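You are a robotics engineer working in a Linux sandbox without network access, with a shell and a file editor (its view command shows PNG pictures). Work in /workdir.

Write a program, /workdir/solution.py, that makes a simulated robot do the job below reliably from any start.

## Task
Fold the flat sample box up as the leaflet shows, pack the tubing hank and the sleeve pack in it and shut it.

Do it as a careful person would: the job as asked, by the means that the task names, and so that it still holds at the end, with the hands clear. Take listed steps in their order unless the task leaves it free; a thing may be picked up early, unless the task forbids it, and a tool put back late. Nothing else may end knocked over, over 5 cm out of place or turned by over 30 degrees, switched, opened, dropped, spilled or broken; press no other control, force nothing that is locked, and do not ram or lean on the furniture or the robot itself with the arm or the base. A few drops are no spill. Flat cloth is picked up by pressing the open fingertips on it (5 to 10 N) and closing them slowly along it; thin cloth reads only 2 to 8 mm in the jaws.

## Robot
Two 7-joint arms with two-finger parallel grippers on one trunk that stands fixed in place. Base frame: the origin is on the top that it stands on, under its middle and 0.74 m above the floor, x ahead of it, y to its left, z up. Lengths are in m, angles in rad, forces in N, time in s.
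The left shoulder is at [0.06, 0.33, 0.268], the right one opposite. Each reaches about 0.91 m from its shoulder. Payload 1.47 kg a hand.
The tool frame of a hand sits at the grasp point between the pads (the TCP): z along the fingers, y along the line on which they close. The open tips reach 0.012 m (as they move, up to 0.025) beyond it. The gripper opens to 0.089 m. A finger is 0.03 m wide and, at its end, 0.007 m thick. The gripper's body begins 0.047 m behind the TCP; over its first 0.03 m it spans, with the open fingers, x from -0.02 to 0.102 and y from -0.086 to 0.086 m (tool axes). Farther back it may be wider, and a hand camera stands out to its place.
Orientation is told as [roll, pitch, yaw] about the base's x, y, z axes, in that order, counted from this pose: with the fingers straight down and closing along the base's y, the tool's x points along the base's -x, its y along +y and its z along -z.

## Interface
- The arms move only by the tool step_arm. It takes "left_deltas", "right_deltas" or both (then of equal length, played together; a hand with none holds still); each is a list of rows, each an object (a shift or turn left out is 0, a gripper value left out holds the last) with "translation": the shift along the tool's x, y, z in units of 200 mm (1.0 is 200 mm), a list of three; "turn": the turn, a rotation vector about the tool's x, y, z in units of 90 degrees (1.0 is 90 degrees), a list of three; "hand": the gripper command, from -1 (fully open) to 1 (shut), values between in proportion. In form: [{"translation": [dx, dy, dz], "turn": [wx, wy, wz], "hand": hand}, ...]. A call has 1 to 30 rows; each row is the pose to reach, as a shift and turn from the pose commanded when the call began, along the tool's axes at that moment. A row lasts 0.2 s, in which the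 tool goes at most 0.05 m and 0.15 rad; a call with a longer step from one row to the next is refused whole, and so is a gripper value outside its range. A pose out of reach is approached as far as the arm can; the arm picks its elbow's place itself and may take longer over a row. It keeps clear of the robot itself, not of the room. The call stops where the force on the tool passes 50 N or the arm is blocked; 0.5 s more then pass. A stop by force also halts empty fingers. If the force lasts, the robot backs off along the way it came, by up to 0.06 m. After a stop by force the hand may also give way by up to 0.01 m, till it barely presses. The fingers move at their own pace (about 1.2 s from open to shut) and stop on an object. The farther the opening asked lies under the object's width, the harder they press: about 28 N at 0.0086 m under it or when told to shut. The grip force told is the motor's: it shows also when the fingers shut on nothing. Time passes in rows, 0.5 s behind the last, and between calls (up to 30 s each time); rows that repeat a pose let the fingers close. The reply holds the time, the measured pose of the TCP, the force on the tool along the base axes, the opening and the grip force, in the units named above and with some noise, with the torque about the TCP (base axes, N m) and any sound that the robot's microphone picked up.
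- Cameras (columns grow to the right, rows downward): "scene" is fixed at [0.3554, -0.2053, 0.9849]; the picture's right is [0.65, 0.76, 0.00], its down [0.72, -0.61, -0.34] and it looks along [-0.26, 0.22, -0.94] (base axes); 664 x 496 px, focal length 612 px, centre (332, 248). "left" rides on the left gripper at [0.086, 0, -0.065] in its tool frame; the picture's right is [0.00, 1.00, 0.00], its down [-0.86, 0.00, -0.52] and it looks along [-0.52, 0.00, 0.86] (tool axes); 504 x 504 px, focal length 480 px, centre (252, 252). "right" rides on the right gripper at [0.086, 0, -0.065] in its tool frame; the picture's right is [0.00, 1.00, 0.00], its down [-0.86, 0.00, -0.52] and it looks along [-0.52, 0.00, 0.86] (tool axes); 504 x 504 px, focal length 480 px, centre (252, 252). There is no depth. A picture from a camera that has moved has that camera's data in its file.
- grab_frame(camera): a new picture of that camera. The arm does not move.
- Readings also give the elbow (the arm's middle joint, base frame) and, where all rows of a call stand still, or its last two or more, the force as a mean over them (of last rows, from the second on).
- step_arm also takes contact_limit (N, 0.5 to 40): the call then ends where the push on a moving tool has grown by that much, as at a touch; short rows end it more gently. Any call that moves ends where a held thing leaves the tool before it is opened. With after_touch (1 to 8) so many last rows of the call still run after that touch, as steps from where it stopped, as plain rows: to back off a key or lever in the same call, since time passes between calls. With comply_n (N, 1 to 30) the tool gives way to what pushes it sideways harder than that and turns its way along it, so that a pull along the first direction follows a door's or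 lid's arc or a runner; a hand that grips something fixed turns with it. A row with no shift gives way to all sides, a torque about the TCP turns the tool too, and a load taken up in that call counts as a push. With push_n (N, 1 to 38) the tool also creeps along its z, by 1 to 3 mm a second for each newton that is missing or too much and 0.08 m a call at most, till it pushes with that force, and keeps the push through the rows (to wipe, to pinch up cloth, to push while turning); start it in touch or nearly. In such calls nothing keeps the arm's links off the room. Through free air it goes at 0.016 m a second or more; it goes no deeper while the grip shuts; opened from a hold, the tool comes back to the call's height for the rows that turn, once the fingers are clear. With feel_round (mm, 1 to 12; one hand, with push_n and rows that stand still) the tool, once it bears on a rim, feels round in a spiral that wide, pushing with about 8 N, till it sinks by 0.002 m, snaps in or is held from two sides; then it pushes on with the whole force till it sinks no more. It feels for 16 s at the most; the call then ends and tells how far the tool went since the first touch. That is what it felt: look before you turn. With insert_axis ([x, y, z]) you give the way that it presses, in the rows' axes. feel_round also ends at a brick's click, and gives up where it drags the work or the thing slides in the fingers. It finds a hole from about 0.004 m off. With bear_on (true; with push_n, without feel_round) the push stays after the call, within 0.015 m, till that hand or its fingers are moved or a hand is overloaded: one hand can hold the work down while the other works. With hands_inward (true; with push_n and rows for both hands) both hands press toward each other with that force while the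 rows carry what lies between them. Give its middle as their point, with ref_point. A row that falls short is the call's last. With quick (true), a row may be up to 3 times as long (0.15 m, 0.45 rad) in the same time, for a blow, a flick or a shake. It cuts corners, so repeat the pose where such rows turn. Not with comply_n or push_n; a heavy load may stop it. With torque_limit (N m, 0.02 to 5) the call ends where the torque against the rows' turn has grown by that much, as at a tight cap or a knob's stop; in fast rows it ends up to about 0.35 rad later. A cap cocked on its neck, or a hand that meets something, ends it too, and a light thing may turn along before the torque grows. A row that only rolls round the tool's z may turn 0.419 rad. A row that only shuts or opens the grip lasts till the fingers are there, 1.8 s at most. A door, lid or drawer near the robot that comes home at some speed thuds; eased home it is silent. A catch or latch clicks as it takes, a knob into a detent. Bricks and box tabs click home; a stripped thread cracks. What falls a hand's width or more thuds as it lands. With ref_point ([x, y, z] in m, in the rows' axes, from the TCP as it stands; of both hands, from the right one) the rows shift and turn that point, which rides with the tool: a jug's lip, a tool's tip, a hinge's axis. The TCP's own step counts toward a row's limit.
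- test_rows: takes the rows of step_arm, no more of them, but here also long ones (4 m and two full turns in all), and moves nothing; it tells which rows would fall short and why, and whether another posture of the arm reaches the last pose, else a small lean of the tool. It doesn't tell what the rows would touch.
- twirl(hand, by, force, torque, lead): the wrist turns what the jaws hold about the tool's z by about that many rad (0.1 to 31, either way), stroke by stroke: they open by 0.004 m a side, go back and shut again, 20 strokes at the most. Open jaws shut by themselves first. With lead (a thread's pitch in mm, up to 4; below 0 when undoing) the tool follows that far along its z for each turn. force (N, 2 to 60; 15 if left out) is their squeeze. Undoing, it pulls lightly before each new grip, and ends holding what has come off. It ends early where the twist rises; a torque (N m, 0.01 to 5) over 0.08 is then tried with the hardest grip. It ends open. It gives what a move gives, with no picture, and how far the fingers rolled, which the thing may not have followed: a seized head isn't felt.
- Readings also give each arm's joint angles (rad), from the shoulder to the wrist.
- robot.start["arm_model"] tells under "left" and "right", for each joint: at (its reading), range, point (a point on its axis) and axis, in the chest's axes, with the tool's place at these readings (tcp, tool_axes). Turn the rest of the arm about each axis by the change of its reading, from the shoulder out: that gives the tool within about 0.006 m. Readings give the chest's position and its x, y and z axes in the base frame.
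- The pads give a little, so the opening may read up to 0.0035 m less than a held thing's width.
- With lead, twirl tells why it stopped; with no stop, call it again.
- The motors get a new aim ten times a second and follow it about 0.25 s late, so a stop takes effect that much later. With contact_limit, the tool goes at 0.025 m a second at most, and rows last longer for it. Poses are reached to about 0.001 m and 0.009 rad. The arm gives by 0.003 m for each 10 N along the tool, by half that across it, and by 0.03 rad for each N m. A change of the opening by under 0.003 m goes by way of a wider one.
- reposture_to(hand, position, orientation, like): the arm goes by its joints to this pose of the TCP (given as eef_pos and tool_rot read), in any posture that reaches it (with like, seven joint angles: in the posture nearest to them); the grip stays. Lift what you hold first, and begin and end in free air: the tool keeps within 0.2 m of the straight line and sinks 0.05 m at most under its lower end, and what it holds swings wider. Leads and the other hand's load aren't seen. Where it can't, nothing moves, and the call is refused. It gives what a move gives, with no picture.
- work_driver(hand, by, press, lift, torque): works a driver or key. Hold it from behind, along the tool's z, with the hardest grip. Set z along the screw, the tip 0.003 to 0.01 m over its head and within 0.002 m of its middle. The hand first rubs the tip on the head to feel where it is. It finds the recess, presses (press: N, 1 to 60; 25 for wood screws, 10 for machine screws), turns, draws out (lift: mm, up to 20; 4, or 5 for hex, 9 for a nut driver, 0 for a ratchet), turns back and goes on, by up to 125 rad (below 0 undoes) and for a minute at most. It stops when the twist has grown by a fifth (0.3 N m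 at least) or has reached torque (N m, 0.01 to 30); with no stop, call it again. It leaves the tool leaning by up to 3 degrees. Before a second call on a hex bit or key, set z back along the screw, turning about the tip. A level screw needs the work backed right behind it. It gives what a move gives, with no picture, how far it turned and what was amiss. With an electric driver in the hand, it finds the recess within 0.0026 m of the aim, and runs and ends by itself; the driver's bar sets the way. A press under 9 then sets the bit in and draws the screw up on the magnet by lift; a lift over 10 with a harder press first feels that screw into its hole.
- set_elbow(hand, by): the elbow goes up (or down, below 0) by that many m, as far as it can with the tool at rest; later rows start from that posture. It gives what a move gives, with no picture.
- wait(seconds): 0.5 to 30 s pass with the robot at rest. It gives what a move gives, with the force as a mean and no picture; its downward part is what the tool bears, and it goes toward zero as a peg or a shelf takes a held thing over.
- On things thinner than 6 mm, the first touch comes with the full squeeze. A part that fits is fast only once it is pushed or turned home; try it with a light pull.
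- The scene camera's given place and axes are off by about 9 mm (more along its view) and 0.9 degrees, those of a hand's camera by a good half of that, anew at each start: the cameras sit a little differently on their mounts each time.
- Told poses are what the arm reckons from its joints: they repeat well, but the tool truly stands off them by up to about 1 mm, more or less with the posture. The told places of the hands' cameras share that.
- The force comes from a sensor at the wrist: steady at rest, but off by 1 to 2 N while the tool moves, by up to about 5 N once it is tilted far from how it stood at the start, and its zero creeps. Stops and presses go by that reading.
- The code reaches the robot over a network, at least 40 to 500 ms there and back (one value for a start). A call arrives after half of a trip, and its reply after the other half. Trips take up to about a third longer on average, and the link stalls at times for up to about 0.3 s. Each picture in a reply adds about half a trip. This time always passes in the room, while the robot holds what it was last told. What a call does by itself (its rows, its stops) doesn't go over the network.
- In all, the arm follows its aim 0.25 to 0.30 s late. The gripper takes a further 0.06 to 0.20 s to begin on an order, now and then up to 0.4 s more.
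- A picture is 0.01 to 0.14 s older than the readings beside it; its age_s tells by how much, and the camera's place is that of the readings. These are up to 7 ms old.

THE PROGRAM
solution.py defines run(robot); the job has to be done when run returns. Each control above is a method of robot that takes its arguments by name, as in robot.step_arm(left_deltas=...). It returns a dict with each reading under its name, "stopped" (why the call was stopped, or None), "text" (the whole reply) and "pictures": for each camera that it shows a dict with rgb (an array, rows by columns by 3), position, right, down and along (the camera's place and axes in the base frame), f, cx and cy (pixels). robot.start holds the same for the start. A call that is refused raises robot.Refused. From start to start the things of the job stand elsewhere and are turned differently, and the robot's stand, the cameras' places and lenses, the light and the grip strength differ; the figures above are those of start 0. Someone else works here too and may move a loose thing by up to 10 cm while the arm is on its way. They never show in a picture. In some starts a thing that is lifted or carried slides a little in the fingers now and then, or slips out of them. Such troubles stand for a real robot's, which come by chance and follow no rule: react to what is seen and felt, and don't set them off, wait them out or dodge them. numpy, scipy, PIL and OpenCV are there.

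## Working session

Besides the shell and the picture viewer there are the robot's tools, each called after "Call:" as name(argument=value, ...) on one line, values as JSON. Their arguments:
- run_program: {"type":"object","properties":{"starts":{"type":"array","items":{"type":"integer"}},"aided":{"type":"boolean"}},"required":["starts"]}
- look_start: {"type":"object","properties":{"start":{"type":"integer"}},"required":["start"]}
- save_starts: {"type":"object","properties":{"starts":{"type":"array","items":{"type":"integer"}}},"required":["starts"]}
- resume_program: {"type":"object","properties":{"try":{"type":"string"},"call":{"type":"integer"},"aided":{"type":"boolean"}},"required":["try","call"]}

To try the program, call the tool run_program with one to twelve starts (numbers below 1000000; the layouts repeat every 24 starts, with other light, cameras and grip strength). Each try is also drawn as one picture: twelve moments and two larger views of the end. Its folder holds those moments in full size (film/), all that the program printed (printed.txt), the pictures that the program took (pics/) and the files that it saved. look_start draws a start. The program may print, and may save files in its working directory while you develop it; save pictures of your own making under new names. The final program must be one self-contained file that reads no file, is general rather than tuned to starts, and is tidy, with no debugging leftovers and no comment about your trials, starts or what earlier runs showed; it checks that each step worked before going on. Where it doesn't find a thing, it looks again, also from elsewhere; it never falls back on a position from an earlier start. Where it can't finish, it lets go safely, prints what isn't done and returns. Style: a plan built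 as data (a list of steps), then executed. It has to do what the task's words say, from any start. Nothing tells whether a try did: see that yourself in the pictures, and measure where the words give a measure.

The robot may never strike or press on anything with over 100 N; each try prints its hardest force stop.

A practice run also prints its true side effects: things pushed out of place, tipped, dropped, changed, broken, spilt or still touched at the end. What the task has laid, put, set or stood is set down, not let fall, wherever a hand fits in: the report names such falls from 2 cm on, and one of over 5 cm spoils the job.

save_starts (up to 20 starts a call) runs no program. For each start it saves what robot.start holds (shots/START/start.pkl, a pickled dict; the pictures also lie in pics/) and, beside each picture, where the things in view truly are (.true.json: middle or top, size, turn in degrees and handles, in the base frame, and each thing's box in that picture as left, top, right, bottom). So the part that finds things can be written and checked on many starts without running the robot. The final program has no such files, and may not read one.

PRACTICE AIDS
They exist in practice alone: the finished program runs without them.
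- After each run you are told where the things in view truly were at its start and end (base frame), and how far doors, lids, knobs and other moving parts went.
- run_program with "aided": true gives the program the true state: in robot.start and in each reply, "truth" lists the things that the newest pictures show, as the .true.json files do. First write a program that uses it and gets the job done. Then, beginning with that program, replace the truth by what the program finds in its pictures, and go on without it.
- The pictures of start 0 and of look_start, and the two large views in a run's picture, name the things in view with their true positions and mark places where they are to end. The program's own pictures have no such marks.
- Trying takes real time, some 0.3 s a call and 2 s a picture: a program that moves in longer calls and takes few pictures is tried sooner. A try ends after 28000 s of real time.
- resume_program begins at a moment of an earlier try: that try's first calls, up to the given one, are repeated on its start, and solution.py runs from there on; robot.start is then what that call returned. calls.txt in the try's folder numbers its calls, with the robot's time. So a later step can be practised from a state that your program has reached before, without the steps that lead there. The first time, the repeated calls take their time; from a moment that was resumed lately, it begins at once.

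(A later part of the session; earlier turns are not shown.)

Call:
run_program(starts=[0,1,4,5,6,7,14,15], aided=true)

```text
start 0: the program ran to its end; ended at 406 s after 187 calls; force stops 1, the hardest at 54 N; side effects: flat box lid is still touched; picture: runs/072_start0/film.png
truly, at the start (base frame, m): flat sample box middle [0.168, -0.045, 0.002], turned 58.0 degrees; tubing hank middle [0.191, -0.287, 0.009], turned -128.0 degrees; flat sample box inside top [0.166, -0.044, 0.003], turned 58.0 degrees; sleeve pack middle [0.202, 0.204, 0.013], turned 30.0 degrees; flat sample box right front ear middle [0.293, -0.005, 0.002], turned to -0.0 degrees (shut 90.0, open 0.0); flat sample box right side middle [0.221, 0.041, 0.002], turned to 0.0 degrees (shut 90.0, open 0.0); flat sample box inner wall middle [0.277, -0.114, 0.002], turned to 0.0 degrees (shut 90.0, open 0.0); flat sample box wall top middle [0.258, -0.102, 0.002], turned to -0.0 degrees (shut 90.0, open 0.0); flat sample box front wall middle [0.239, -0.09, 0.002], turned to -0.0 degrees (shut 90.0, open 0.0); flat sample box left front ear middle [0.186, -0.176, 0.002], turned to -0.0 degrees (shut 90.0, open 0.0); flat sample box right back ear middle [0.15, 0.084, 0.002], turned to 0.0 degrees (shut 90.0, open 0.0); flat sample box back wall middle [0.096, -0.001, 0.002], turned to -0.0 degrees (shut 90.0, open 0.0)
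truly, at the end (base frame, m): flat sample box middle [0.222, -0.045, 0.002], turned 0.0 degrees; tubing hank middle [0.191, -0.287, 0.009], turned -128.0 degrees; flat sample box inside top [0.222, -0.043, 0.003], turned 0.0 degrees; sleeve pack middle [0.255, 0.3, 0.013], turned 90.0 degrees; flat sample box left lid wing middle [0.145, 0.12, 0.016], turned to 88.7 degrees (shut 90.0, open 0.0); flat sample box lid middle [0.222, 0.117, 0.002], turned to 0.1 degrees (shut 90.0, open 0.0); flat sample box lid flap middle [0.222, 0.182, 0.015], turned to 66.5 degrees (shut 90.0, open 0.0); flat sample box back wall middle [0.222, 0.039, 0.002], turned to -0.2 degrees (shut 90.0, open 0.0); flat sample box left back ear middle [0.162, 0.016, 0.022], turned to 89.2 degrees (shut 90.0, open 0.0); flat sample box right lid wing middle [0.313, 0.12, 0.002], turned to 0.4 degrees (shut 90.0, open 0.0); flat sample box right back ear middle [0.282, 0.016, 0.022], turned to 89.0 degrees (shut 90.0, open 0.0); flat sample box left side middle [0.14, -0.045, 0.021], turned to 88.4 degrees (shut 90.0, open 0.0); flat sample box right side middle [0.304, -0.045, 0.021], turned to 88.4 degrees (shut 90.0, open 0.0); flat sample box inner wall middle [0.222, -0.102, 0.022], turned to 97.1 degrees (shut 90.0, open 0.0); flat sample box wall top middle [0.222, -0.106, 0.041], turned to 81.7 degrees (shut 90.0, open 0.0); flat sample box front wall middle [0.222, -0.109, 0.021], turned to 89.3 degrees (shut 90.0, open 0.0)
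truly, parts that move: flat sample box right front ear turns from 90 (shut) to 0 (open) degrees: -0 at the start, -70 to 147.2 on the way, 89.5 at the end; flat sample box right side turns from 90 (shut) to 0 (open) degrees: 0 at the start, -0.4 to 158.1 on the way, 88.4 at the end; flat sample box inner wall turns from 90 (shut) to 0 (open) degrees: 0 at the start, -0.4 to 107.7 on the way, 97.1 at the end; flat sample box wall top turns from 90 (shut) to 0 (open) degrees: -0 at the start, -0.9 to 98.9 on the way, 81.7 at the end; flat sample box front wall turns from 90 (shut) to 0 (open) degrees: -0 at the start, -0.1 to 90.8 on the way, 89.3 at the end; flat sample box left front ear turns from 90 (shut) to 0 (open) degrees: -0 at the start, -68.4 to 146.5 on the way, 89.5 at the end; flat sample box right back ear turns from 90 (shut) to 0 (open) degrees: 0 at the start, -70 to 112.2 on the way, 89 at the end; flat sample box back wall turns from 90 (shut) to 0 (open) degrees: -0 at the start, -0.3 to 0.3 on the way, -0.2 at the end

start 1: the program ran to its end; ended at 343 s after 134 calls; force stops 0; side effects: none; picture: runs/072_start1/film.png
truly, at the start (base frame, m): flat sample box middle [0.186, -0.116, 0.002], turned 96.0 degrees; tubing hank middle [0.215, -0.3, 0.009], turned -102.0 degrees; flat sample box inside top [0.184, -0.116, 0.003], turned 96.0 degrees; sleeve pack middle [0.295, 0.16, 0.013], turned -26.0 degrees; flat sample box inner wall middle [0.315, -0.102, 0.002], turned to 0.0 degrees (shut 90.0, open 0.0); flat sample box right front ear middle [0.26, -0.007, 0.002], turned to -0.0 degrees (shut 90.0, open 0.0); flat sample box wall top middle [0.292, -0.105, 0.002], turned to -0.0 degrees (shut 90.0, open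 0.0); flat sample box front wall middle [0.27, -0.107, 0.002], turned to -0.0 degrees (shut 90.0, open 0.0); flat sample box right side middle [0.176, -0.015, 0.002], turned to 0.0 degrees (shut 90.0, open 0.0); flat sample box left front ear middle [0.281, -0.207, 0.002], turned to -0.0 degrees (shut 90.0, open 0.0); flat sample box left side middle [0.197, -0.216, 0.002], turned to 0.0 degrees (shut 90.0, open 0.0)
truly, at the end (base frame, m): flat sample box middle [0.288, -0.003, 0.002], turned 91.0 degrees; tubing hank middle [0.215, -0.3, 0.009], turned -102.0 degrees; flat sample box inside top [0.286, -0.003, 0.003], turned 91.0 degrees; sleeve pack middle [0.254, 0.3, 0.013], turned -90.0 degrees; flat sample box wall top middle [0.349, -0.002, 0.041], turned to 80.9 degrees (shut 90.0, open 0.0); flat sample box inner wall middle [0.345, -0.002, 0.022], turned to 97.9 degrees (shut 90.0, open 0.0); flat sample box front wall middle [0.352, -0.002, 0.021], turned to 89.3 degrees (shut 90.0, open 0.0); flat sample box right front ear middle [0.348, 0.056, 0.022], turned to 89.5 degrees (shut 90.0, open 0.0); flat sample box left side middle [0.289, -0.085, 0.021], turned to 88.3 degrees (shut 90.0, open 0.0); flat sample box right side middle [0.287, 0.079, 0.021], turned to 88.3 degrees (shut 90.0, open 0.0); flat sample box right back ear middle [0.226, 0.056, 0.022], turned to 89.6 degrees (shut 90.0, open 0.0); flat sample box back wall middle [0.204, -0.004, 0.002], turned to 0.1 degrees (shut 90.0, open 0.0); flat sample box lid middle [0.126, -0.005, 0.002], turned to -0.1 degrees (shut 90.0, open 0.0); flat sample box right lid wing middle [0.122, 0.086, 0.002], turned to 0.0 degrees (shut 90.0, open 0.0); flat sample box left lid wing middle [0.124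, -0.096, 0.002], turned to -0.0 degrees (shut 90.0, open 0.0); flat sample box lid flap middle [0.052, -0.006, 0.002], turned to -0.0 degrees (shut 90.0, open 0.0)
truly, parts that move: flat sample box inner wall turns from 90 (shut) to 0 (open) degrees: 0 at the start, 0 to 108.6 on the way, 97.9 at the end; flat sample box right front ear turns from 90 (shut) to 0 (open) degrees: -0 at the start, -66.1 to 148 on the way, 89.5 at the end; flat sample box wall top turns from 90 (shut) to 0 (open) degrees: -0 at the start, -0 to 98.4 on the way, 80.9 at the end; flat sample box front wall turns from 90 (shut) to 0 (open) degrees: -0 at the start, -0.1 to 90.7 on the way, 89.3 at the end; flat sample box right side turns from 90 (shut) to 0 (open) degrees: 0 at the start, -1.3 to 157 on the way, 88.3 at the end; flat sample box left front ear turns from 90 (shut) to 0 (open) degrees: -0 at the start, -69.2 to 144.6 on the way, 89.5 at the end; flat sample box left side turns from 90 (shut) to 0 (open) degrees: 0 at the start, 0 to 157.8 on the way, 88.3 at the end; flat sample box right back ear turns from 90 (shut) to 0 (open) degrees: 0 at the start, -66.1 to 114.7 on the way, 89.6 at the end

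start 4: the program ran to its end; ended at 32 s after 20 calls; force stops 0; side effects: none; picture: runs/072_start4/film.png
truly, at the start (base frame, m): flat sample box middle [0.165, -0.039, 0.002], turned 110.0 degrees; tubing hank middle [0.261, -0.258, 0.009], turned 168.0 degrees; flat sample box inside top [0.164, -0.04, 0.003], turned 110.0 degrees; sleeve pack middle [0.207, 0.204, 0.013], turned -92.0 degrees; flat sample box inner wall middle [0.286, 0.006, 0.002], turned to 0.0 degrees (shut 90.0, open 0.0); flat sample box wall top middle [0.265, -0.002, 0.002], turned to -0.0 degrees (shut 90.0, open 0.0); flat sample box front wall middle [0.244, -0.01, 0.002], turned to -0.0 degrees (shut 90.0, open 0.0); flat sample box right front ear middle [0.21, 0.085, 0.002], turned to -0.0 degrees (shut 90.0, open 0.0); flat sample box left front ear middle [0.28, -0.104, 0.002], turned to -0.0 degrees (shut 90.0, open 0.0); flat sample box left side middle [0.2, -0.134, 0.002], turned to 0.0 degrees (shut 90.0, open 0.0); flat sample box right side middle [0.13, 0.056, 0.002], turned to 0.0 degrees (shut 90.0, open 0.0); flat sample box left back ear middle [0.122, -0.162, 0.002], turned to 0.0 degrees (shut 90.0, open 0.0)
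truly, at the end (base frame, m): flat sample box middle [0.165, -0.039, 0.002], turned 110.0 degrees; tubing hank middle [0.261, -0.258, 0.009], turned 168.0 degrees; flat sample box inside top [0.164, -0.04, 0.003], turned 110.0 degrees; sleeve pack middle [0.255, 0.301, 0.013], turned -90.0 degrees; flat sample box front wall middle [0.244, -0.01, 0.002], turned to -0.0 degrees (shut 90.0, open 0.0); flat sample box right front ear middle [0.21, 0.085, 0.002], turned to -0.0 degrees (shut 90.0, open 0.0); flat sample box wall top middle [0.265, -0.002, 0.002], turned to -0.0 degrees (shut 90.0, open 0.0); flat sample box inner wall middle [0.286, 0.006, 0.002], turned to 0.0 degrees (shut 90.0, open 0.0); flat sample box left front ear middle [0.28, -0.104, 0.002], turned to -0.0 degrees (shut 90.0, open 0.0); flat sample box right side middle [0.13, 0.056, 0.002], turned to 0.0 degrees (shut 90.0, open 0.0); flat sample box back wall middle [0.087, -0.068, 0.002], turned to -0.0 degrees (shut 90.0, open 0.0); flat sample box right back ear middle [0.052, 0.027, 0.002], turned to 0.0 degrees (shut 90.0, open 0.0); flat sample box lid middle [0.013, -0.095, 0.002], turned to -0.0 degrees (shut 90.0, open 0.0); flat sample box left lid wing middle [0.042, -0.182, 0.002], turned to 0.0 degrees (shut 90.0, open 0.0); flat sample box lid flap middle [-0.057, -0.121, 0.002], turned to 0.0 degrees (shut 90.0, open 0.0); blue probe sleeve middle [0.3, 0.476, 0.007], turned -90.0 degrees
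truly, parts that move: flat sample box inner wall turns from 90 (shut) to 0 (open) degrees: 0 at the start, 0 to 0 on the way, 0 at the end; flat sample box wall top turns from 90 (shut) to 0 (open) degrees: -0 at the start, -0 to -0 on the way, -0 at the end; flat sample box front wall turns from 90 (shut) to 0 (open) degrees: -0 at the start, -0 to -0 on the way, -0 at the end; flat sample box right front ear turns from 90 (shut) to 0 (open) degrees: -0 at the start, -0 to -0 on the way, -0 at the end; flat sample box left front ear turns from 90 (shut) to 0 (open) degrees: -0 at the start, -0 to -0 on the way, -0 at the end; flat sample box left side turns from 90 (shut) to 0 (open) degrees: 0 at the start, 0 to 0 on the way, 0 at the end; flat sample box right side turns from 90 (shut) to 0 (open) degrees: 0 at the start, 0 to 0 on the way, 0 at the end; flat sample box left back ear turns from 90 (shut) to 0 (open) degrees: 0 at the start, 0 to 0 on the way, 0 at the end

start 5: the program ran to its end; ended at 620 s after 260 calls; force stops 0; side effects: tubing hank was let fall 3 cm into its place; picture: runs/072_start5/film.png
truly, at the start (base frame, m): flat sample box middle [0.159, -0.019, 0.002], turned 99.0 degrees; tubing hank middle [0.196, -0.301, 0.009], turned -92.0 degrees; flat sample box inside top [0.158, -0.019, 0.003], turned 99.0 degrees; sleeve pack middle [0.106, 0.161, 0.013], turned 65.0 degrees; flat sample box inner wall middle [0.287, 0.001, 0.002], turned to 0.0 degrees (shut 90.0, open 0.0); flat sample box wall top middle [0.265, -0.002, 0.002], turned to -0.0 degrees (shut 90.0, open 0.0); flat sample box right front ear middle [0.227, 0.094, 0.002], turned to -0.0 degrees (shut 90.0, open 0.0); flat sample box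 front wall middle [0.242, -0.006, 0.002], turned to -0.0 degrees (shut 90.0, open 0.0); flat sample box left front ear middle [0.259, -0.106, 0.002], turned to -0.0 degrees (shut 90.0, open 0.0)
truly, at the end (base frame, m): flat sample box middle [0.216, 0.025, 0.002], turned -8.0 degrees; tubing hank middle [0.19, -0.079, 0.009], turned -178.0 degrees; flat sample box inside top [0.216, 0.027, 0.003], turned -8.0 degrees; sleeve pack middle [0.255, 0.3, 0.013], turned 90.0 degrees; flat sample box right side middle [0.297, 0.013, 0.021], turned to 89.1 degrees (shut 90.0, open 0.0); flat sample box right lid wing middle [0.294, 0.019, 0.026], turned to 87.6 degrees (shut 90.0, open 0.0); flat sample box wall top middle [0.207, -0.035, 0.041], turned to 81.2 degrees (shut 90.0, open 0.0); flat sample box right front ear middle [0.264, -0.044, 0.021], turned to 89.5 degrees (shut 90.0, open 0.0); flat sample box lid middle [0.217, 0.032, 0.04], turned to 93.8 degrees (shut 90.0, open 0.0); flat sample box lid flap middle [0.209, -0.027, 0.024], turned to 85.5 degrees (shut 90.0, open 0.0); flat sample box inner wall middle [0.208, -0.032, 0.022], turned to 97.7 degrees (shut 90.0, open 0.0); flat sample box front wall middle [0.207, -0.039, 0.021], turned to 89.3 degrees (shut 90.0, open 0.0); flat sample box left side middle [0.135, 0.037, 0.021], turned to 89.1 degrees (shut 90.0, open 0.0); flat sample box back wall middle [0.226, 0.09, 0.021], turned to 86.8 degrees (shut 90.0, open 0.0); leaflet middle [-0.199, 0.002, 0.133], turned 88.0 degrees
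truly, parts that move: flat sample box inner wall turns from 90 (shut) to 0 (open) degrees: 0 at the start, -0.7 to 108.3 on the way, 97.7 at the end; flat sample box wall top turns from 90 (shut) to 0 (open) degrees: -0 at the start, -1.3 to 98.5 on the way, 81.2 at the end; flat sample box right front ear turns from 90 (shut) to 0 (open) degrees: -0 at the start, -63.8 to 146.4 on the way, 89.5 at the end; flat sample box front wall turns from 90 (shut) to 0 (open) degrees: -0 at the start, -0 to 90.8 on the way, 89.3 at the end; flat sample box left front ear turns from 90 (shut) to 0 (open) degrees: -0 at the start, -68.4 to 145.8 on the way, 89.5 at the end; flat sample box right side turns from 90 (shut) to 0 (open) degrees: 0 at the start, -0.6 to 156.2 on the way, 89.1 at the end; flat sample box right back ear turns from 90 (shut) to 0 (open) degrees: 0 at the start, -63.7 to 113.2 on the way, 89.5 at the end; flat sample box back wall turns from 90 (shut) to 0 (open) degrees: -0 at the start, -0.3 to 90.7 on the way, 86.8 at the end

start 6: the program ran to its end; ended at 397 s after 186 calls; force stops 1, the hardest at 53 N; side effects: flat box lid is still touched; picture: runs/072_start6/film.png
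truly, at the start (base frame, m): flat sample box middle [0.165, -0.048, 0.002], turned 106.0 degrees; tubing hank middle [0.252, -0.227, 0.009], turned 100.0 degrees; flat sample box inside top [0.164, -0.049, 0.003], turned 106.0 degrees; sleeve pack middle [0.113, 0.159, 0.013], turned -71.0 degrees; flat sample box inner wall middle [0.29, -0.013, 0.002], turned to 0.0 degrees (shut 90.0, open 0.0); flat sample box wall top middle [0.268, -0.019, 0.002], turned to -0.0 degrees (shut 90.0, open 0.0); flat sample box right front ear middle [0.219, 0.072, 0.002], turned to -0.0 degrees (shut 90.0, open 0.0); flat sample box front wall middle [0.246, -0.025, 0.002], turned to -0.0 degrees (shut 90.0, open 0.0); flat sample box left front ear middle [0.275, -0.122, 0.002], turned to -0.0 degrees (shut 90.0, open 0.0); flat sample box right side middle [0.138, 0.049, 0.002], turned to 0.0 degrees (shut 90.0, open 0.0)
truly, at the end (base frame, m): flat sample box middle [0.223, -0.046, 0.002], turned 0.0 degrees; tubing hank middle [0.252, -0.227, 0.009], turned 100.0 degrees; flat sample box inside top [0.223, -0.044, 0.003], turned 0.0 degrees; sleeve pack middle [0.254, 0.299, 0.013], turned -90.0 degrees; flat sample box left lid wing middle [0.147, 0.119, 0.016], turned to 88.4 degrees (shut 90.0, open 0.0); flat sample box lid middle [0.224, 0.116, 0.002], turned to 0.1 degrees (shut 90.0, open 0.0); flat sample box lid flap middle [0.224, 0.179, 0.016], turned to 77.6 degrees (shut 90.0, open 0.0); flat sample box back wall middle [0.223, 0.038, 0.002], turned to -0.2 degrees (shut 90.0, open 0.0); flat sample box left back ear middle [0.164, 0.016, 0.021], turned to 89.4 degrees (shut 90.0, open 0.0); flat sample box right lid wing middle [0.315, 0.118, 0.002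], turned to 0.4 degrees (shut 90.0, open 0.0); flat sample box right back ear middle [0.283, 0.015, 0.022], turned to 89.3 degrees (shut 90.0, open 0.0); flat sample box left side middle [0.141, -0.045, 0.021], turned to 88.5 degrees (shut 90.0, open 0.0); flat sample box right side middle [0.305, -0.046, 0.021], turned to 88.5 degrees (shut 90.0, open 0.0); flat sample box inner wall middle [0.223, -0.103, 0.022], turned to 95.4 degrees (shut 90.0, open 0.0); flat sample box wall top middle [0.222, -0.107, 0.041], turned to 83.5 degrees (shut 90.0, open 0.0); flat sample box front wall middle [0.222, -0.11, 0.021], turned to 89.2 degrees (shut 90.0, open 0.0)
truly, parts that move: flat sample box inner wall turns from 90 (shut) to 0 (open) degrees: 0 at the start, -1.2 to 105.6 on the way, 95.4 at the end; flat sample box wall top turns from 90 (shut) to 0 (open) degrees: -0 at the start, -1.6 to 98.5 on the way, 83.5 at the end; flat sample box right front ear turns from 90 (shut) to 0 (open) degrees: -0 at the start, -66.1 to 147 on the way, 89.5 at the end; flat sample box front wall turns from 90 (shut) to 0 (open) degrees: -0 at the start, -0.1 to 90.8 on the way, 89.2 at the end; flat sample box left front ear turns from 90 (shut) to 0 (open) degrees: -0 at the start, -68.7 to 144.6 on the way, 89.5 at the end; flat sample box right side turns from 90 (shut) to 0 (open) degrees: 0 at the start, -0.7 to 157 on the way, 88.5 at the end; flat sample box right back ear turns from 90 (shut) to 0 (open) degrees: 0 at the start, -66 to 112.6 on the way, 89.3 at the end; flat sample box left side turns from 90 (shut) to 0 (open) degrees: 0 at the start, 0 to 157.7 on the way, 88.5 at the end

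start 7: the program ran to its end; ended at 403 s after 186 calls; force stops 1, the hardest at 52 N; side effects: flat box lid is still touched; picture: runs/072_start7/film.png
truly, at the start (base frame, m): flat sample box middle [0.161, -0.041, 0.002], turned 82.0 degrees; tubing hank middle [0.185, -0.273, 0.009], turned -148.0 degrees; flat sample box inside top [0.159, -0.041, 0.003], turned 82.0 degrees; sleeve pack middle [0.218, 0.22, 0.013], turned 33.0 degrees; flat sample box right front ear middle [0.26, 0.046, 0.002], turned to -0.0 degrees (shut 90.0, open 0.0); flat sample box inner wall middle [0.289, -0.06, 0.002], turned to 0.0 degrees (shut 90.0, open 0.0); flat sample box left front ear middle [0.23, -0.153, 0.002], turned to -0.0 degrees (shut 90.0, open 0.0); flat sample box wall top middle [0.267, -0.057, 0.002], turned to -0.0 degrees (shut 90.0, open 0.0); flat sample box front wall middle [0.244, -0.053, 0.002], turned to -0.0 degrees (shut 90.0, open 0.0); flat sample box right side middle [0.176, 0.059, 0.002], turned to 0.0 degrees (shut 90.0, open 0.0); flat sample box left side middle [0.146, -0.141, 0.002], turned to 0.0 degrees (shut 90.0, open 0.0)
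truly, at the end (base frame, m): flat sample box middle [0.222, -0.046, 0.002], turned 0.0 degrees; tubing hank middle [0.185, -0.273, 0.009], turned -148.0 degrees; flat sample box inside top [0.222, -0.044, 0.003], turned 0.0 degrees; sleeve pack middle [0.186, 0.371, 0.013], turned 89.0 degrees; flat sample box left lid wing middle [0.144, 0.119, 0.016], turned to 89.0 degrees (shut 90.0, open 0.0); flat sample box lid middle [0.221, 0.116, 0.002], turned to 0.1 degrees (shut 90.0, open 0.0); flat sample box lid flap middle [0.221, 0.178, 0.016], turned to 78.2 degrees (shut 90.0, open 0.0); flat sample box back wall middle [0.221, 0.038, 0.002], turned to -0.1 degrees (shut 90.0, open 0.0); flat sample box left back ear middle [0.162, 0.015, 0.022], turned to 89.3 degrees (shut 90.0, open 0.0); flat sample box right lid wing middle [0.313, 0.119, 0.002], turned to 0.4 degrees (shut 90.0, open 0.0); flat sample box right back ear middle [0.281, 0.015, 0.022], turned to 89.6 degrees (shut 90.0, open 0.0); flat sample box left side middle [0.139, -0.046, 0.021], turned to 88.3 degrees (shut 90.0, open 0.0); flat sample box right side middle [0.304, -0.046, 0.021], turned to 88.3 degrees (shut 90.0, open 0.0); flat sample box inner wall middle [0.222, -0.103, 0.022], turned to 97.3 degrees (shut 90.0, open 0.0); flat sample box wall top middle [0.222, -0.107, 0.041], turned to 81.5 degrees (shut 90.0, open 0.0); flat sample box front wall middle [0.222, -0.11, 0.021], turned to 89.3 degrees (shut 90.0, open 0.0)
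truly, parts that move: flat sample box right front ear turns from 90 (shut) to 0 (open) degrees: -0 at the start, -65.2 to 145.6 on the way, 89.5 at the end; flat sample box inner wall turns from 90 (shut) to 0 (open) degrees: 0 at the start, -1.6 to 108.5 on the way, 97.3 at the end; flat sample box left front ear turns from 90 (shut) to 0 (open) degrees: -0 at the start, -68.6 to 142.8 on the way, 89.5 at the end; flat sample box wall top turns from 90 (shut) to 0 (open) degrees: -0 at the start, -2.1 to 98.3 on the way, 81.5 at the end; flat sample box front wall turns from 90 (shut) to 0 (open) degrees: -0 at the start, -0.1 to 90.8 on the way, 89.3 at the end; flat sample box right side turns from 90 (shut) to 0 (open) degrees: 0 at the start, -0.8 to 156.7 on the way, 88.3 at the end; flat sample box left side turns from 90 (shut) to 0 (open) degrees: 0 at the start, 0 to 157.6 on the way, 88.3 at the end; flat sample box right back ear turns from 90 (shut) to 0 (open) degrees: 0 at the start, -65.2 to 114.5 on the way, 89.6 at the end

start 14: the program ran to its end; ended at 398 s after 184 calls; force stops 1, the hardest at 53 N; side effects: flat box lid is still touched; picture: runs/072_start14/film.png
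truly, at the start (base frame, m): flat sample box middle [0.179, -0.103, 0.002], turned 92.0 degrees; tubing hank middle [0.257, -0.326, 0.009], turned 61.0 degrees; flat sample box inside top [0.178, -0.103, 0.003], turned 92.0 degrees; sleeve pack middle [0.141, 0.218, 0.013], turned -170.0 degrees; flat sample box inner wall middle [0.309, -0.098, 0.002], turned to 0.0 degrees (shut 90.0, open 0.0); flat sample box wall top middle [0.286, -0.099, 0.002], turned to -0.0 degrees (shut 90.0, open 0.0); flat sample box right front ear middle [0.261, 0.001, 0.002], turned to -0.0 degrees (shut 90.0, open 0.0); flat sample box front wall middle [0.263, -0.1, 0.002], turned to -0.0 degrees (shut 90.0, open 0.0); flat sample box left front ear middle [0.268, -0.201, 0.002], turned to -0.0 degrees (shut 90.0, open 0.0); flat sample box right side middle [0.176, -0.001, 0.002], turned to 0.0 degrees (shut 90.0, open 0.0)
truly, at the end (base frame, m): flat sample box middle [0.223, -0.045, 0.002], turned 0.0 degrees; tubing hank middle [0.257, -0.326, 0.009], turned 61.0 degrees; flat sample box inside top [0.223, -0.044, 0.003], turned 0.0 degrees; sleeve pack middle [0.254, 0.301, 0.013], turned -90.0 degrees; flat sample box left lid wing middle [0.146, 0.12, 0.016], turned to 87.9 degrees (shut 90.0, open 0.0); flat sample box lid middle [0.223, 0.117, 0.002], turned to 0.1 degrees (shut 90.0, open 0.0); flat sample box lid flap middle [0.223, 0.175, 0.017], turned to 92.1 degrees (shut 90.0, open 0.0); flat sample box back wall middle [0.223, 0.038, 0.002], turned to -0.2 degrees (shut 90.0, open 0.0); flat sample box left back ear middle [0.163, 0.016, 0.022], turned to 89.2 degrees (shut 90.0, open 0.0); flat sample box right lid wing middle [0.314, 0.119, 0.002],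 turned to 0.4 degrees (shut 90.0, open 0.0); flat sample box right back ear middle [0.283, 0.016, 0.022], turned to 89.0 degrees (shut 90.0, open 0.0); flat sample box left side middle [0.14, -0.045, 0.021], turned to 88.3 degrees (shut 90.0, open 0.0); flat sample box right side middle [0.305, -0.046, 0.021], turned to 88.3 degrees (shut 90.0, open 0.0); flat sample box inner wall middle [0.222, -0.103, 0.022], turned to 97.7 degrees (shut 90.0, open 0.0); flat sample box wall top middle [0.222, -0.106, 0.041], turned to 81.2 degrees (shut 90.0, open 0.0); flat sample box front wall middle [0.222, -0.11, 0.021], turned to 89.3 degrees (shut 90.0, open 0.0)
truly, parts that move: flat sample box inner wall turns from 90 (shut) to 0 (open) degrees: 0 at the start, -1.4 to 108.1 on the way, 97.7 at the end; flat sample box wall top turns from 90 (shut) to 0 (open) degrees: -0 at the start, -1.7 to 98.2 on the way, 81.2 at the end; flat sample box right front ear turns from 90 (shut) to 0 (open) degrees: -0 at the start, -70.7 to 146.6 on the way, 89.5 at the end; flat sample box front wall turns from 90 (shut) to 0 (open) degrees: -0 at the start, -0.1 to 90.8 on the way, 89.3 at the end; flat sample box left front ear turns from 90 (shut) to 0 (open) degrees: -0 at the start, -68.6 to 145.3 on the way, 89.5 at the end; flat sample box right side turns from 90 (shut) to 0 (open) degrees: 0 at the start, -0.5 to 158.3 on the way, 88.3 at the end; flat sample box right back ear turns from 90 (shut) to 0 (open) degrees: 0 at the start, -70.6 to 112.9 on the way, 89 at the end; flat sample box left side turns from 90 (shut) to 0 (open) degrees: 0 at the start, 0 to 157.7 on the way, 88.3 at the end

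start 15: the program ran to its end; ended at 589 s after 275 calls; force stops 0; side effects: none; picture: runs/072_start15/film.png
truly, at the start (base frame, m): flat sample box middle [0.168, -0.083, 0.002], turned 84.0 degrees; tubing hank middle [0.203, -0.314, 0.009], turned -82.0 degrees; flat sample box inside top [0.167, -0.082, 0.003], turned 84.0 degrees; sleeve pack middle [0.09, 0.188, 0.013], turned -140.0 degrees; flat sample box inner wall middle [0.297, -0.095, 0.002], turned to 0.0 degrees (shut 90.0, open 0.0); flat sample box wall top middle [0.275, -0.093, 0.002], turned to -0.0 degrees (shut 90.0, open 0.0); flat sample box right front ear middle [0.263, 0.01, 0.002], turned to -0.0 degrees (shut 90.0, open 0.0); flat sample box front wall middle [0.252, -0.091, 0.002], turned to -0.0 degrees (shut 90.0, open 0.0); flat sample box left front ear middle [0.243, -0.191, 0.002], turned to -0.0 degrees (shut 90.0, open 0.0); flat sample box right side middle [0.178, 0.018, 0.002], turned to 0.0 degrees (shut 90.0, open 0.0); flat sample box left side middle [0.159, -0.183, 0.002], turned to 0.0 degrees (shut 90.0, open 0.0); flat sample box right back ear middle [0.095, 0.026, 0.002], turned to 0.0 degrees (shut 90.0, open 0.0); flat sample box back wall middle [0.085, -0.075, 0.002], turned to -0.0 degrees (shut 90.0, open 0.0); flat sample box left back ear middle [0.076, -0.175, 0.002], turned to 0.0 degrees (shut 90.0, open 0.0)
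truly, at the end (base frame, m): flat sample box middle [0.219, -0.063, 0.002], turned -1.0 degrees; flat sample box inside top [0.219, -0.062, 0.003], turned -1.0 degrees; flat sample box right side middle [0.301, -0.065, 0.021], turned to 89.1 degrees (shut 90.0, open 0.0); flat sample box right lid wing middle [0.297, -0.061, 0.025], turned to 87.0 degrees (shut 90.0, open 0.0); flat sample box wall top middle [0.218, -0.125, 0.041], turned to 81.0 degrees (shut 90.0, open 0.0); flat sample box lid middle [0.219, -0.057, 0.039], turned to 93.0 degrees (shut 90.0, open 0.0); flat sample box lid flap middle [0.218, -0.117, 0.023], turned to 86.8 degrees (shut 90.0, open 0.0); flat sample box inner wall middle [0.218, -0.121, 0.022], turned to 97.8 degrees (shut 90.0, open 0.0); flat sample box front wall middle [0.218, -0.128, 0.021], turned to 89.3 degrees (shut 90.0, open 0.0); flat sample box left side middle [0.138, -0.062, 0.021], turned to 89.1 degrees (shut 90.0, open 0.0); flat sample box back wall middle [0.221, 0.001, 0.021], turned to 88.3 degrees (shut 90.0, open 0.0); leaflet middle [-0.193, -0.146, 0.133], turned 92.0 degrees
truly, parts that move: flat sample box inner wall turns from 90 (shut) to 0 (open) degrees: 0 at the start, -0.6 to 108.4 on the way, 97.8 at the end; flat sample box wall top turns from 90 (shut) to 0 (open) degrees: -0 at the start, -1.3 to 98.4 on the way, 81 at the end; flat sample box right front ear turns from 90 (shut) to 0 (open) degrees: -0 at the start, -68.3 to 146.4 on the way, 89.5 at the end; flat sample box front wall turns from 90 (shut) to 0 (open) degrees: -0 at the start, -0.2 to 90.8 on the way, 89.3 at the end; flat sample box left front ear turns from 90 (shut) to 0 (open) degrees: -0 at the start, -68.3 to 144.4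 on the way, 89.5 at the end; flat sample box right side turns from 90 (shut) to 0 (open) degrees: 0 at the start, -0.8 to 157.6 on the way, 89.1 at the end; flat sample box left side turns from 90 (shut) to 0 (open) degrees: 0 at the start, 0 to 157.6 on the way, 89.1 at the end; flat sample box right back ear turns from 90 (shut) to 0 (open) degrees: 0 at the start, -68.2 to 113.6 on the way, 89.8 at the end
```

```bash
cd /workdir; sh dev/sum.sh 185
```

```text
s/072_start0
NOTE NOTE 128 166 E | NOTE NOTE carry left Grip(y=0, cam=-90, width=70, opening=88) 10 30.0 90 | #187 passed its limit at 54 N (the readings are from after the stop); the commanded pose is now the measured one | NOTE NOTE CRASH Failed('a move fell short: stopped in row 5 (left hand): the force on the tool passed its limit at 5 [(
  last: NOTE CRASH Failed('a move fell short: stopped in row 5 (left hand): the force on the tool passed its limit at 5 [('run1', 725), ('fold_wing', 535), ('hold_down', 410)]
s/072_start1
NOTE NOTE 115 166 E | NOTE NOTE carry left Grip(y=0, cam=90, width=70, opening=88) 10 -26.0 270 | NOTE NOTE refused | NOTE NOTE CRASH Failed('a move fell short: out of reach') [('run1', 718), ('travel', 402), ('go', 384)]
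  last: NOTE CRASH Failed('a move fell short: out of reach') [('run1', 718), ('travel', 402), ('go', 384)]
/072_start14
NOTE NOTE 172 128 funnel | NOTE NOTE carry left Grip(y=0, cam=90, width=70, opening=88) 28 -170.0 270 | NOTE NOTE CRASH Failed('a move fell short: stopped in row 5 (left hand): the force on the tool passed its limit at 5 [(
  last: NOTE CRASH Failed('a move fell short: stopped in row 5 (left hand): the force on the tool passed its limit at 5 [('run1', 725), ('fold_wing', 535), ('hold_down', 410)]
/072_start15
NOTE NOTE 135 166 E | NOTE NOTE carry left Grip(y=0, cam=90, width=70, opening=88) 20 -140.0 270 | #196 RW86 | #208 BW34 FLAP86 LID10 | #212 BW12 FLAP67 | #215 BW87 | #218 BW38 LID1 | NOTE NOTE carry right Grip(y=30.5, cam=0, width=22, opening=37) 20 0 -90.0 | NOTE NOTE carry left Grip(y=0, cam=90, width=70, opening=88) 10 -90.0 90.0 | #256 BW91 LID66 | #259 BW84 LID71 | #262 BW90 RW88 box(-2,-1,0,t0) | #266 BW88 LID88 box(-2,-1,0,t0) | #270 LID93 box(-2,-18,-1,t0) | #272  box(-2,-18,-1,t0) | #275 FLAP87 box(-2,-18,-1,t0)
  last: #275 SEE BW=88 FLAP=87 FW=89 IW=98 LBE=90 LID=93 LS=89 LW=87 RBE=90 RS=89 RW=87 WT=81 box=([-2.0, -18.0, 2.0], -1, 0)
s/072_start4
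NOTE NOTE 138 166 E | NOTE NOTE carry left Grip(y=0, cam=90, width=70, opening=88) 10 -92.0 270 | NOTE NOTE CRASH Failed('a move fell short: out of reach') [('run1', 704), ('crease_ear', 482), ('go', 225)]
  last: NOTE CRASH Failed('a move fell short: out of reach') [('run1', 704), ('crease_ear', 482), ('go', 225)]
s/072_start5
NOTE NOTE 128 166 E | NOTE NOTE carry left Grip(y=0, cam=-90, width=70, opening=88) 20 65.0 90 | #194 RW88 | #206 BW34 FLAP87 LID11 | #210 BW12 FLAP66 | #213 BW87 | #216 BW39 LID1 | NOTE NOTE carry right Grip(y=30.5, cam=0, width=22, opening=37) 20 0 -90.0 | NOTE NOTE a move fell short: stopped in row 4 (right hand): the held thing left the tool; the commanded pose is now the | #229 BW35 box(-1,93,-7,t0) | #241 BW91 LID66 box(-2,-1,0,t0) | #244 BW84 FLAP97 LID73 box(-2,-1,0,t0) | #247 LID80 box(-2,-1,0,t0) | #251 BW88 FLAP90 LID89 box(-2,-1,0,t0) | #255 FLAP86 LID94 box(-2,-23,-1,t0) | #257  box(-2,-23,-1,t0) | #260  box(-2,-23,-1,t0)
  last: #260 SEE BW=87 FLAP=86 FW=89 IW=98 LBE=90 LID=94 LS=89 LW=89 RBE=90 RS=89 RW=88 WT=81 box=([-2.0, -23.0, 2.0], -1, 0)
s/072_start6
NOTE NOTE 150 166 plain | NOTE NOTE carry left Grip(y=0, cam=0, width=40, opening=64) 20 -71.0 270 | #186 passed its limit at 53 N (the readings are from after the stop); the commanded pose is now the measured one | NOTE NOTE CRASH Failed('a move fell short: stopped in row 4 (left hand): the force on the tool passed its limit at 5 [(
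  last: NOTE CRASH Failed('a move fell short: stopped in row 4 (left hand): the force on the tool passed its limit at 5 [('run1', 725), ('fold_wing', 535), ('hold_down', 410)]
s/072_start7
NOTE NOTE 152 128 funnel | NOTE NOTE carry left Grip(y=0, cam=-90, width=70, opening=88) 10 33.0 90 | #186 passed its limit at 52 N (the readings are from after the stop); the commanded pose is now the measured one | NOTE NOTE CRASH Failed('a move fell short: stopped in row 5 (left hand): the force on the tool passed its limit at 5 [(
  last: NOTE CRASH Failed('a move fell short: stopped in row 5 (left hand): the force on the tool passed its limit at 5 [('run1', 725), ('fold_wing', 535), ('hold_down', 410)]
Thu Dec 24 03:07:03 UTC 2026
```

```bash
cd /workdir
tail -7 runs/072_start0/log.txt | cut -c1-260; echo; sed -n 183,189p runs/072_start15/log.txt | cut -c1-200; echo; tail -4 runs/072_start1/log.txt | cut -c1-420; echo; tail -3 runs/072_start4/log.txt | cut -c1-520; echo; grep -n -A12 'carry right' runs/072_start5/log.txt | cut -c1-330; echo; tail -26 runs/072_start15/log.txt | cut -c1-170
```

```text
#182 395s | r [129.7 172.1 149.9] e[0. 0. 0.] F[1. 0.1 0.9] g0.0 q[61 17 -4 105 1 59 42]
#183 396s | l [25.5 268.4 149.8] e[0.5 0.2 -0.2] F[0.1 0. 0. ] g0.0
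#184 401s | l [-40. 179.9 149.6] e[0. 0. 0.] F[-0.6 0.2 0.7] g0.0 q[67 -62 21 174 -10 61 -97]
#185 402s | l [-26.2 171.6 15.2] e[-0.2 -0.4 0.9] F[-0.4 -0.3 0.3] g0.0
#186 404s | l [-26.3 171.3 9.4] e[-0.3 -0.7 2.1] F[-1.7 4.4 12.6] g0.0
#187 406s | l [-26.3 171. 9.4] e[-0.8 -8.1 9.5] F[-1.8 2.9 7.5] g0.0 stopped in row 5 (left hand): the force on the tool passed its limit at 54 N (the readings are from after the stop); the commanded pose is now the measured one
NOTE CRASH Failed('a move fell short: stopped in row 5 (left hand): the force on the tool passed its limit at 5 [('run1', 725), ('fold_wing', 535), ('hold_down', 410)]

#184 400s | l [-26.2 172.3 9.6] e[-0.2 0.3 2.3] F[-0.4 3.4 8.2] g0.0
#185 402s | l [-25.9 172.4 9.1] e[-1.5 -7.1 10.2] F[-5.1 0.7 33.6] g0.0
#186 404s | r [130.5 171.2 3.1] e[-0.1 -0.8 0.6] F[1.1 0.3 0.7] g0.0
#187 407s | r [126.3 172.2 -0.6] e[-0.4 0.2 3.4] F[-0.6 0.4 4.6] g0.0
#188 409s | r [125.7 171.9 -0.5] e[4. -0.1 3.5] F[5.4 1.9 2.6] g0.0
#189 410s | r [125.2 171.7 -0.4] e[11.6 -4.3 3.5] F[13.1 -2.5 2.4] g0.0
#190 412s | r [125.1 171.8 -0.3] e[12.8 -3.7 3.3] F[14.5 -0.8 1.3] g0.0

#132 341s | l [5.5 25.6 149.9] e[0.4 -0.2 -0.1] F[0.7 -0.1 0.1] g0.0
NOTE refused
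#133 342s | l [5. 10.6 161.7] e[0.7 24.8 -18.3] F[1. 0.1 0.2] g0.0 left hand out of reach, approached as far as the arm can: row 2 (row 2: the arm would meet the other arm; short by 0.008 m and 0.07 rad)
NOTE CRASH Failed('a move fell short: out of reach') [('run1', 718), ('travel', 402), ('go', 384)]

#19 SEE BW=0 FW=0 IW=0 LBE=0 LFE=0 LID=0 LS=0 LW=0 RBE=0 RFE=0 RS=0 WT=0 box=([0.0, 0.0, 2.0], 0, 0)
#20 32s | r [11.7 -46.9 93.6] e[-68.3 -11.9 18.6] F[0.1 0.1 0.4] g0.0 | l [118.2 -142.3 84.3] e[-1.8 -7.3 9.3] F[0.1 -0.1 0. ] g0.0 left hand out of reach, approached as far as the arm can: row 6 (row 6: the arm would meet the robot's body; short by 0.013 m and 0.087 rad)
NOTE CRASH Failed('a move fell short: out of reach') [('run1', 704), ('crease_ear', 482), ('go', 225)]

219:NOTE carry right Grip(y=30.5, cam=0, width=22, opening=37) 20 0 -90.0
220-#222 528s | r [20.5 -7. 120.1] e[-0. 0.1 0.1] F[-0.4 0.2 0.1] g36.8
221-#223 531s | r [-25.7 -225.5 120.3] e[0. 0. 0.] F[-0.8 0.3 0.7] g36.8 q[22 -45 -7 166 1 78 17]
222-#224 534s | r [-26.8 -225.8 7.1] e[-0.8 -0.3 -0.2] F[-0.5 0.3 0.6] g36.8
223-#225 536s | r [-26.9 -226.  7.4] e[-0.9 -0.5 0.1] F[-0.2 0.1 0.4] g21.2
224-#226 539s | r [-26.3 -225.6 58.9] e[-0.3 -0.1 -0.4] F[-0.2 -0.1 -0.5] g17.2
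225-#227 542s | r [5.4 2.1 58.9] e[-0.1 0.1 -0.4] F[0.1 -0.3 -0.6] g16.0
226-#228 544s | r [4.9 1.3 38.4] e[-0.6 -0.7 27.6] F[-0.3 -0.9 -0.8] g14.0 stopped in row 4 (right hand): the held thing left the tool; the commanded pose is now the measured one
227-NOTE a move fell short: stopped in row 4 (right hand): the held thing left the tool; the commanded pose is now the measured one
228-#229 SEE BW=35 FLAP=66 FW=89 IW=98 LBE=89 LID=0 LS=88 LW=90 RBE=89 RS=88 RW=88 WT=81 box=([-1.0, 93.0, 2.0], -7, 0)
229-#230 546s | l [70.4 242.8 190.3] e[0.1 -0.1 0.3] F[1.1 1.6 0.5] g76.0
230-#231 550s | l [9.9 171.4 190.1] e[0. 0. 0.] F[1.3 1.6 0.6] g76.0 q[49 -55 -15 160 -13 75 -143]
231-#232 551s | r [16.9 -89.1 110.2] e[-0.1 1.2 0.2] F[0. -0.1 -0.3] g0.0

#248 530s | r [92.6 -29.6 110.2] e[0. 0. 0.] F[0.1 -0.3 0. ] g0.0 q[-13 9 49 126 10 71 32]
#249 532s | r [92.3 -30.5 40.3] e[-0.4 -0.5 -0.4] F[0. 0. -0.4] g0.0
#250 533s | r [92.8 -30. 35.4] e[0.1 0. 0.6] F[-0.1 -0.7 2.8] g0.0
#251 535s | r [92.7 -30. 34.8] e[5.7 2.6 7.9] F[3.3 2. 18.8] g0.0
#252 536s | r [92.7 -30.3 34.9] e[6.3 2.1 9.9] F[3.2 -0.2 24.6] g0.0
#253 543s | l [9.2 -21.2 115. ] e[-0.8 -0.2 -0.1] F[1.2 1. 1.4] g76.4
#254 545s | l [9.4 -49.3 90.6] e[-0.6 -0. 0.6] F[-0.1 0.5 1.7] g76.4
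#255 548s | l [9.2 -36.5 54.1] e[-0.8 -0. 0. ] F[-0.8 0.5 1.3] g76.4
#256 SEE BW=91 FW=89 IW=98 LBE=90 LID=66 LS=88 LW=88 RBE=90 RS=88 RW=86 WT=81 box=([-1.0, -1.0, 2.0], 1, 0)
#257 550s | l [9.3 -24.2 51.6] e[-0.7 -0.4 1.5] F[0.3 -1.2 4. ] g77.1
#258 552s | l [9.1 -12.9 48.6] e[-0.9 0.3 0.9] F[-0.3 -0.1 4.8] g78.8
#259 SEE BW=84 FW=89 IW=98 LBE=89 LID=71 LS=88 LW=87 RBE=89 RS=88 RW=86 WT=81 box=([-1.0, -1.0, 1.0], 1, 0)
#260 554s | l [9.2 -12.6 43.2] e[-0.8 0.3 1.2] F[0.2 0.3 4.3] g79.2
#261 555s | l [9.2 -14.2 40.6] e[-0.8 -0. 1.5] F[-0.2 -0.5 3.3] g78.5
#262 SEE BW=90 FW=89 IW=98 LBE=89 LID=72 LS=88 LW=87 RBE=89 RS=88 RW=88 WT=81 box=([-2.0, -1.0, 1.0], 0, 0)
#263 557s | l [9.1 -23.2 40.2] e[-0.9 12.9 -0.5] F[-0.1 -0.1 2.7] g76.8 stopped in row 6 (left hand): the held thing left the tool; the commanded pose is now the measured
#264 558s | r [91.7 -30.1 34.2] e[5.3 2.4 9.3] F[2.4 -1.9 25.8] g0.0
#265 560s | l [10.2 -35.9 40.4] e[0.2 0.2 -0.3] F[0.2 0.9 1. ] g76.4
#266 SEE BW=88 FW=89 IW=98 LBE=90 LID=88 LS=88 LW=87 RBE=90 RS=88 RW=87 WT=81 box=([-2.0, -1.0, 2.0], 0, 0)
#267 561s | r [91.6 -30.4 54.8] e[-0. -0.3 -0.2] F[0.3 -0.2 0.5] g0.0
#268 562s | r [149.8 -49.7 89.1] e[-0.2 0.3 -0.9] F[-0.5 -0.9 0.2] g0.0
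#269 566s | l [10.3 -68.8 34.4] e[0.3 0.6 -0.3] F[0.3 0.5 3.3] g76.4
#270 SEE BW=88 FW=89 IW=98 LBE=90 LID=93 LS=89 LW=87 RBE=90 RS=89 RW=87 WT=81 box=([-2.0, -18.0, 2.0], -1, 0)
#271 568s | l [11.7 -68.8 147.4] e[1.4 0. -2.6] F[0.2 -0.1 0.4] g76.0
#272 SEE BW=88 FW=89 IW=98 LBE=90 LID=93 LS=89 LW=87 RBE=90 RS=89 RW=87 WT=81 box=([-2.0, -18.0, 2.0], -1, 0)
#275 SEE BW=88 FLAP=87 FW=89 IW=98 LBE=90 LID=93 LS=89 LW=87 RBE=90 RS=89 RW=87 WT=81 box=([-2.0, -18.0, 2.0], -1, 0)
```

View /workdir/runs/072_start15/film.png

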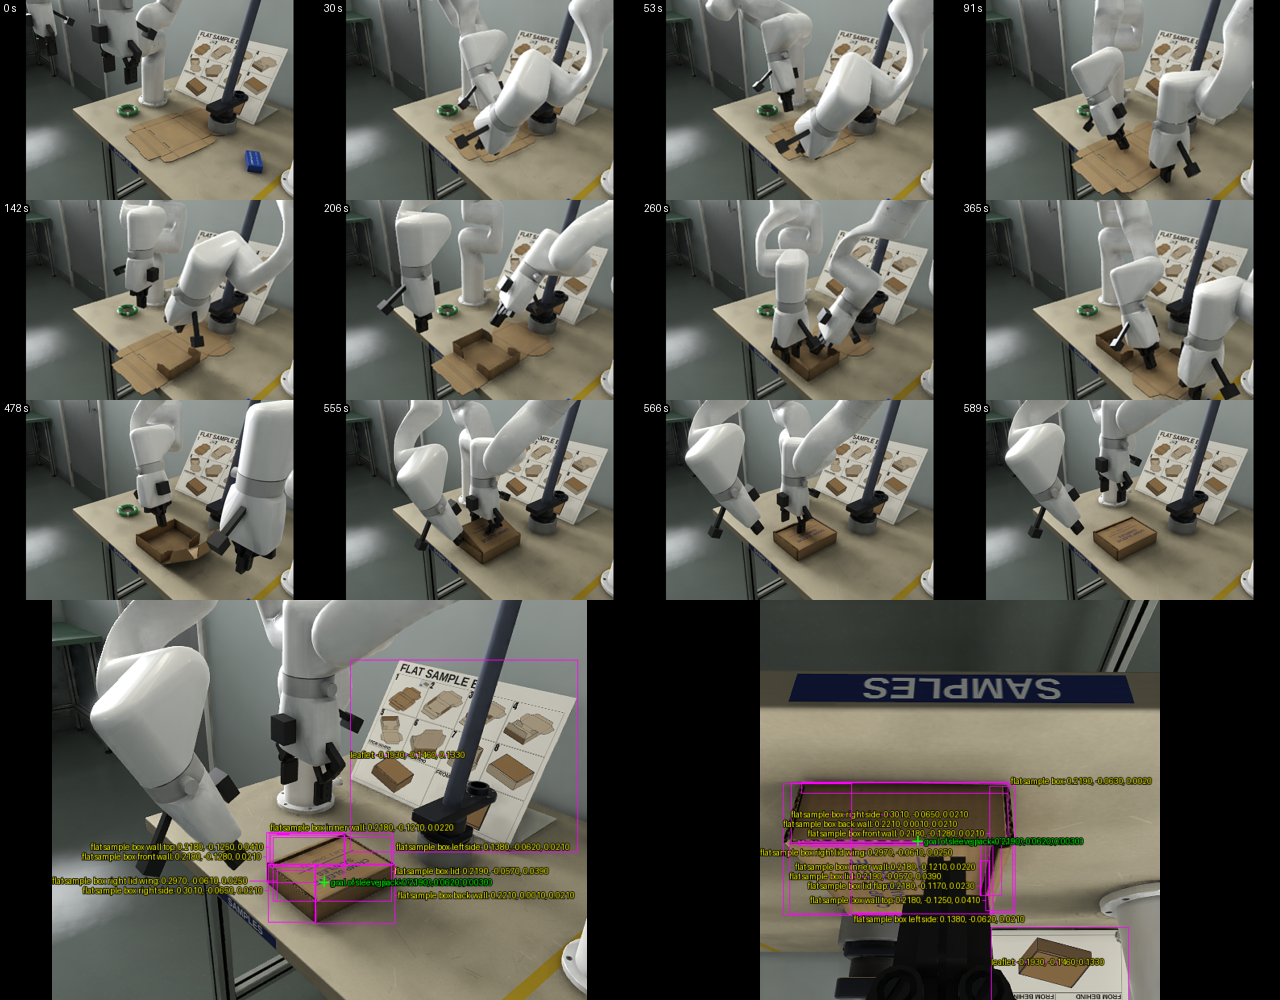

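```bash
cd /workdir; grep -A9 'carry right' runs/072_start15/log.txt | cut -c1-130; grep -h -A8 'carry right' runs/071_start{15,20,11}/log.txt | cut -c1-130 | grep -v q.[0-9-]; ls runs/072_start5/film runs/072_start5/pics | tr '\n' ' '; grep -h hank runs/072_start5/printed.txt | head
```

```text
NOTE carry right Grip(y=30.5, cam=0, width=22, opening=37) 20 0 -90.0
#224 479s | r [20. -8.6 120.2] e[0.4 0.1 0.2] F[-0.3 0.7 0.8] g36.9
#225 482s | r [-18.4 -238.7 120.1] e[0. 0. 0.] F[-0.3 -0.7 0.9] g36.9 q[19 -44 -8 166 -1 77 14]
#226 484s | r [-18.2 -238.3 7.6] e[-0.2 0.2 0.3] F[-0.7 -0.8 0.9] g36.9
#227 485s | r [-18.2 -238.5 7.6] e[-0.2 0. 0.3] F[0.1 0.1 0.1] g19.9
#228 488s | r [-17.8 -238.8 59. ] e[0.2 -0.3 -0.3] F[0.3 0. -0.3] g19.9
#229 491s | r [6.3 2. 59. ] e[0.8 -0. -0.3] F[0.3 1. -0.7] g19.9
#230 493s | r [6.3 2.4 11.1] e[0.8 0.4 0.3] F[0.3 1.8 0.9] g19.9
#231 494s | r [6.1 2.5 9.8] e[0.6 0.5 -1. ] F[0.3 1.4 0.2] g31.2
#232 496s | r [6.4 1.8 106.5] e[0.9 -0.2 -0.8] F[0. 1.4 -0.7] g31.2
NOTE carry right Grip(y=30.5, cam=0, width=22, opening=37) 10 340 0.0
#226 477s | r [-11.1 -59.6 120.5] e[-0.1 -0.1 0.5] F[0.1 0.2 0.3] g37.6
#228 481s | r [-256.9 -0.2 4.7] e[0.4 0.3 0. ] F[-0.3 0.5 0.2] g37.6
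#229 483s | r [-256.9 -0.2 4.7] e[0.4 0.3 0. ] F[0.2 0. 0.3] g21.6
#230 486s | r [-257. -0.3 57.1] e[0.3 0.2 0.4] F[0.2 -0.1 -0. ] g21.6
#231 489s | r [6.7 2.8 57.3] e[1.2 0.8 0.6] F[0.3 -0.1 -0.1] g21.6
#232 491s | r [5.7 3.2 8.9] e[0.2 1.2 0.7] F[0.2 -0.3 -0.3] g21.6
#233 492s | r [5.8 3.2 9. ] e[0.3 1.2 0.8] F[0.2 -0.2 -0.1] g30.8
--
NOTE carry right Grip(y=30.5, cam=180, width=22, opening=37) -15 320 0.0
#226 510s | r [-10.3 -61.2 120.7] e[0.7 0.3 0.7] F[0.2 0.1 -0.1] g37.4
#228 515s | r [-256.  1.4 6. ] e[-0.4 -0. 0. ] F[-0.1 0.7 0.3] g37.4
#229 517s | r [-256.1 1.5 6. ] e[-0.5 0.1 0. ] F[0.1 -0.2 -0.1] g20.9
#230 520s | r [-256.4 2. 58.3] e[-0.8 0.6 0.3] F[0.1 -0.1 -0.3] g20.9
#231 523s | r [5.7 3.4 57. ] e[0.2 1.4 -1.1] F[-0.1 -0.3 -0.5] g20.9
#232 526s | r [5. 2.5 9. ] e[-0.5 0.5 -0.5] F[0.3 -0.4 1.7] g20.9
#233 527s | r [5. 2.5 9. ] e[-0.5 0.5 -0.5] F[0.2 -0.3 0.4] g31.3
runs/072_start5/film: 00_0s.png 01_33s.png 02_67s.png 03_95s.png 04_139s.png 05_199s.png 06_282s.png 07_403s.png 08_526s.png 09_579s.png 10_596s.png 11_620s.png  runs/072_start5/pics: 000_left.json 000_left.png 000_right.json 000_right.png 000_scene.json 000_scene.png 004_left.json 004_left.png 005_right.json 005_right.png 006_scene.json 006_scene.png 024_left.json 024_left.png 049_left.json 049_left.png 081_left.json 081_left.png 085_left.json 085_left.png 114_right.json 114_right.png 118_right.json 118_right.png 145_right.json 145_right.png 149_right.json 149_right.png 151_right.json 151_right.png 159_right.json 159_right.png 167_right.json 167_right.png 174_right.json 174_right.png 214_left.json 214_left.png 235_right.json 235_right.png 248_right.json 248_right.png 253_right.json 253_right.png 256_right.json 256_right.png 259_right.json 259_right.png 264_scene.json 264_scene.png 265_left.json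 265_left.png 273_left.json 273_left.png 286_scene.json 286_scene.png 289_scene.json 289_scene.png 292_scene.json 292_scene.png 296_scene.json 296_scene.png 300_scene.json 300_scene.png 302_scene.json 302_scene.png 304_left.json 304_left.png 305_scene.json 305_scene.png 
```

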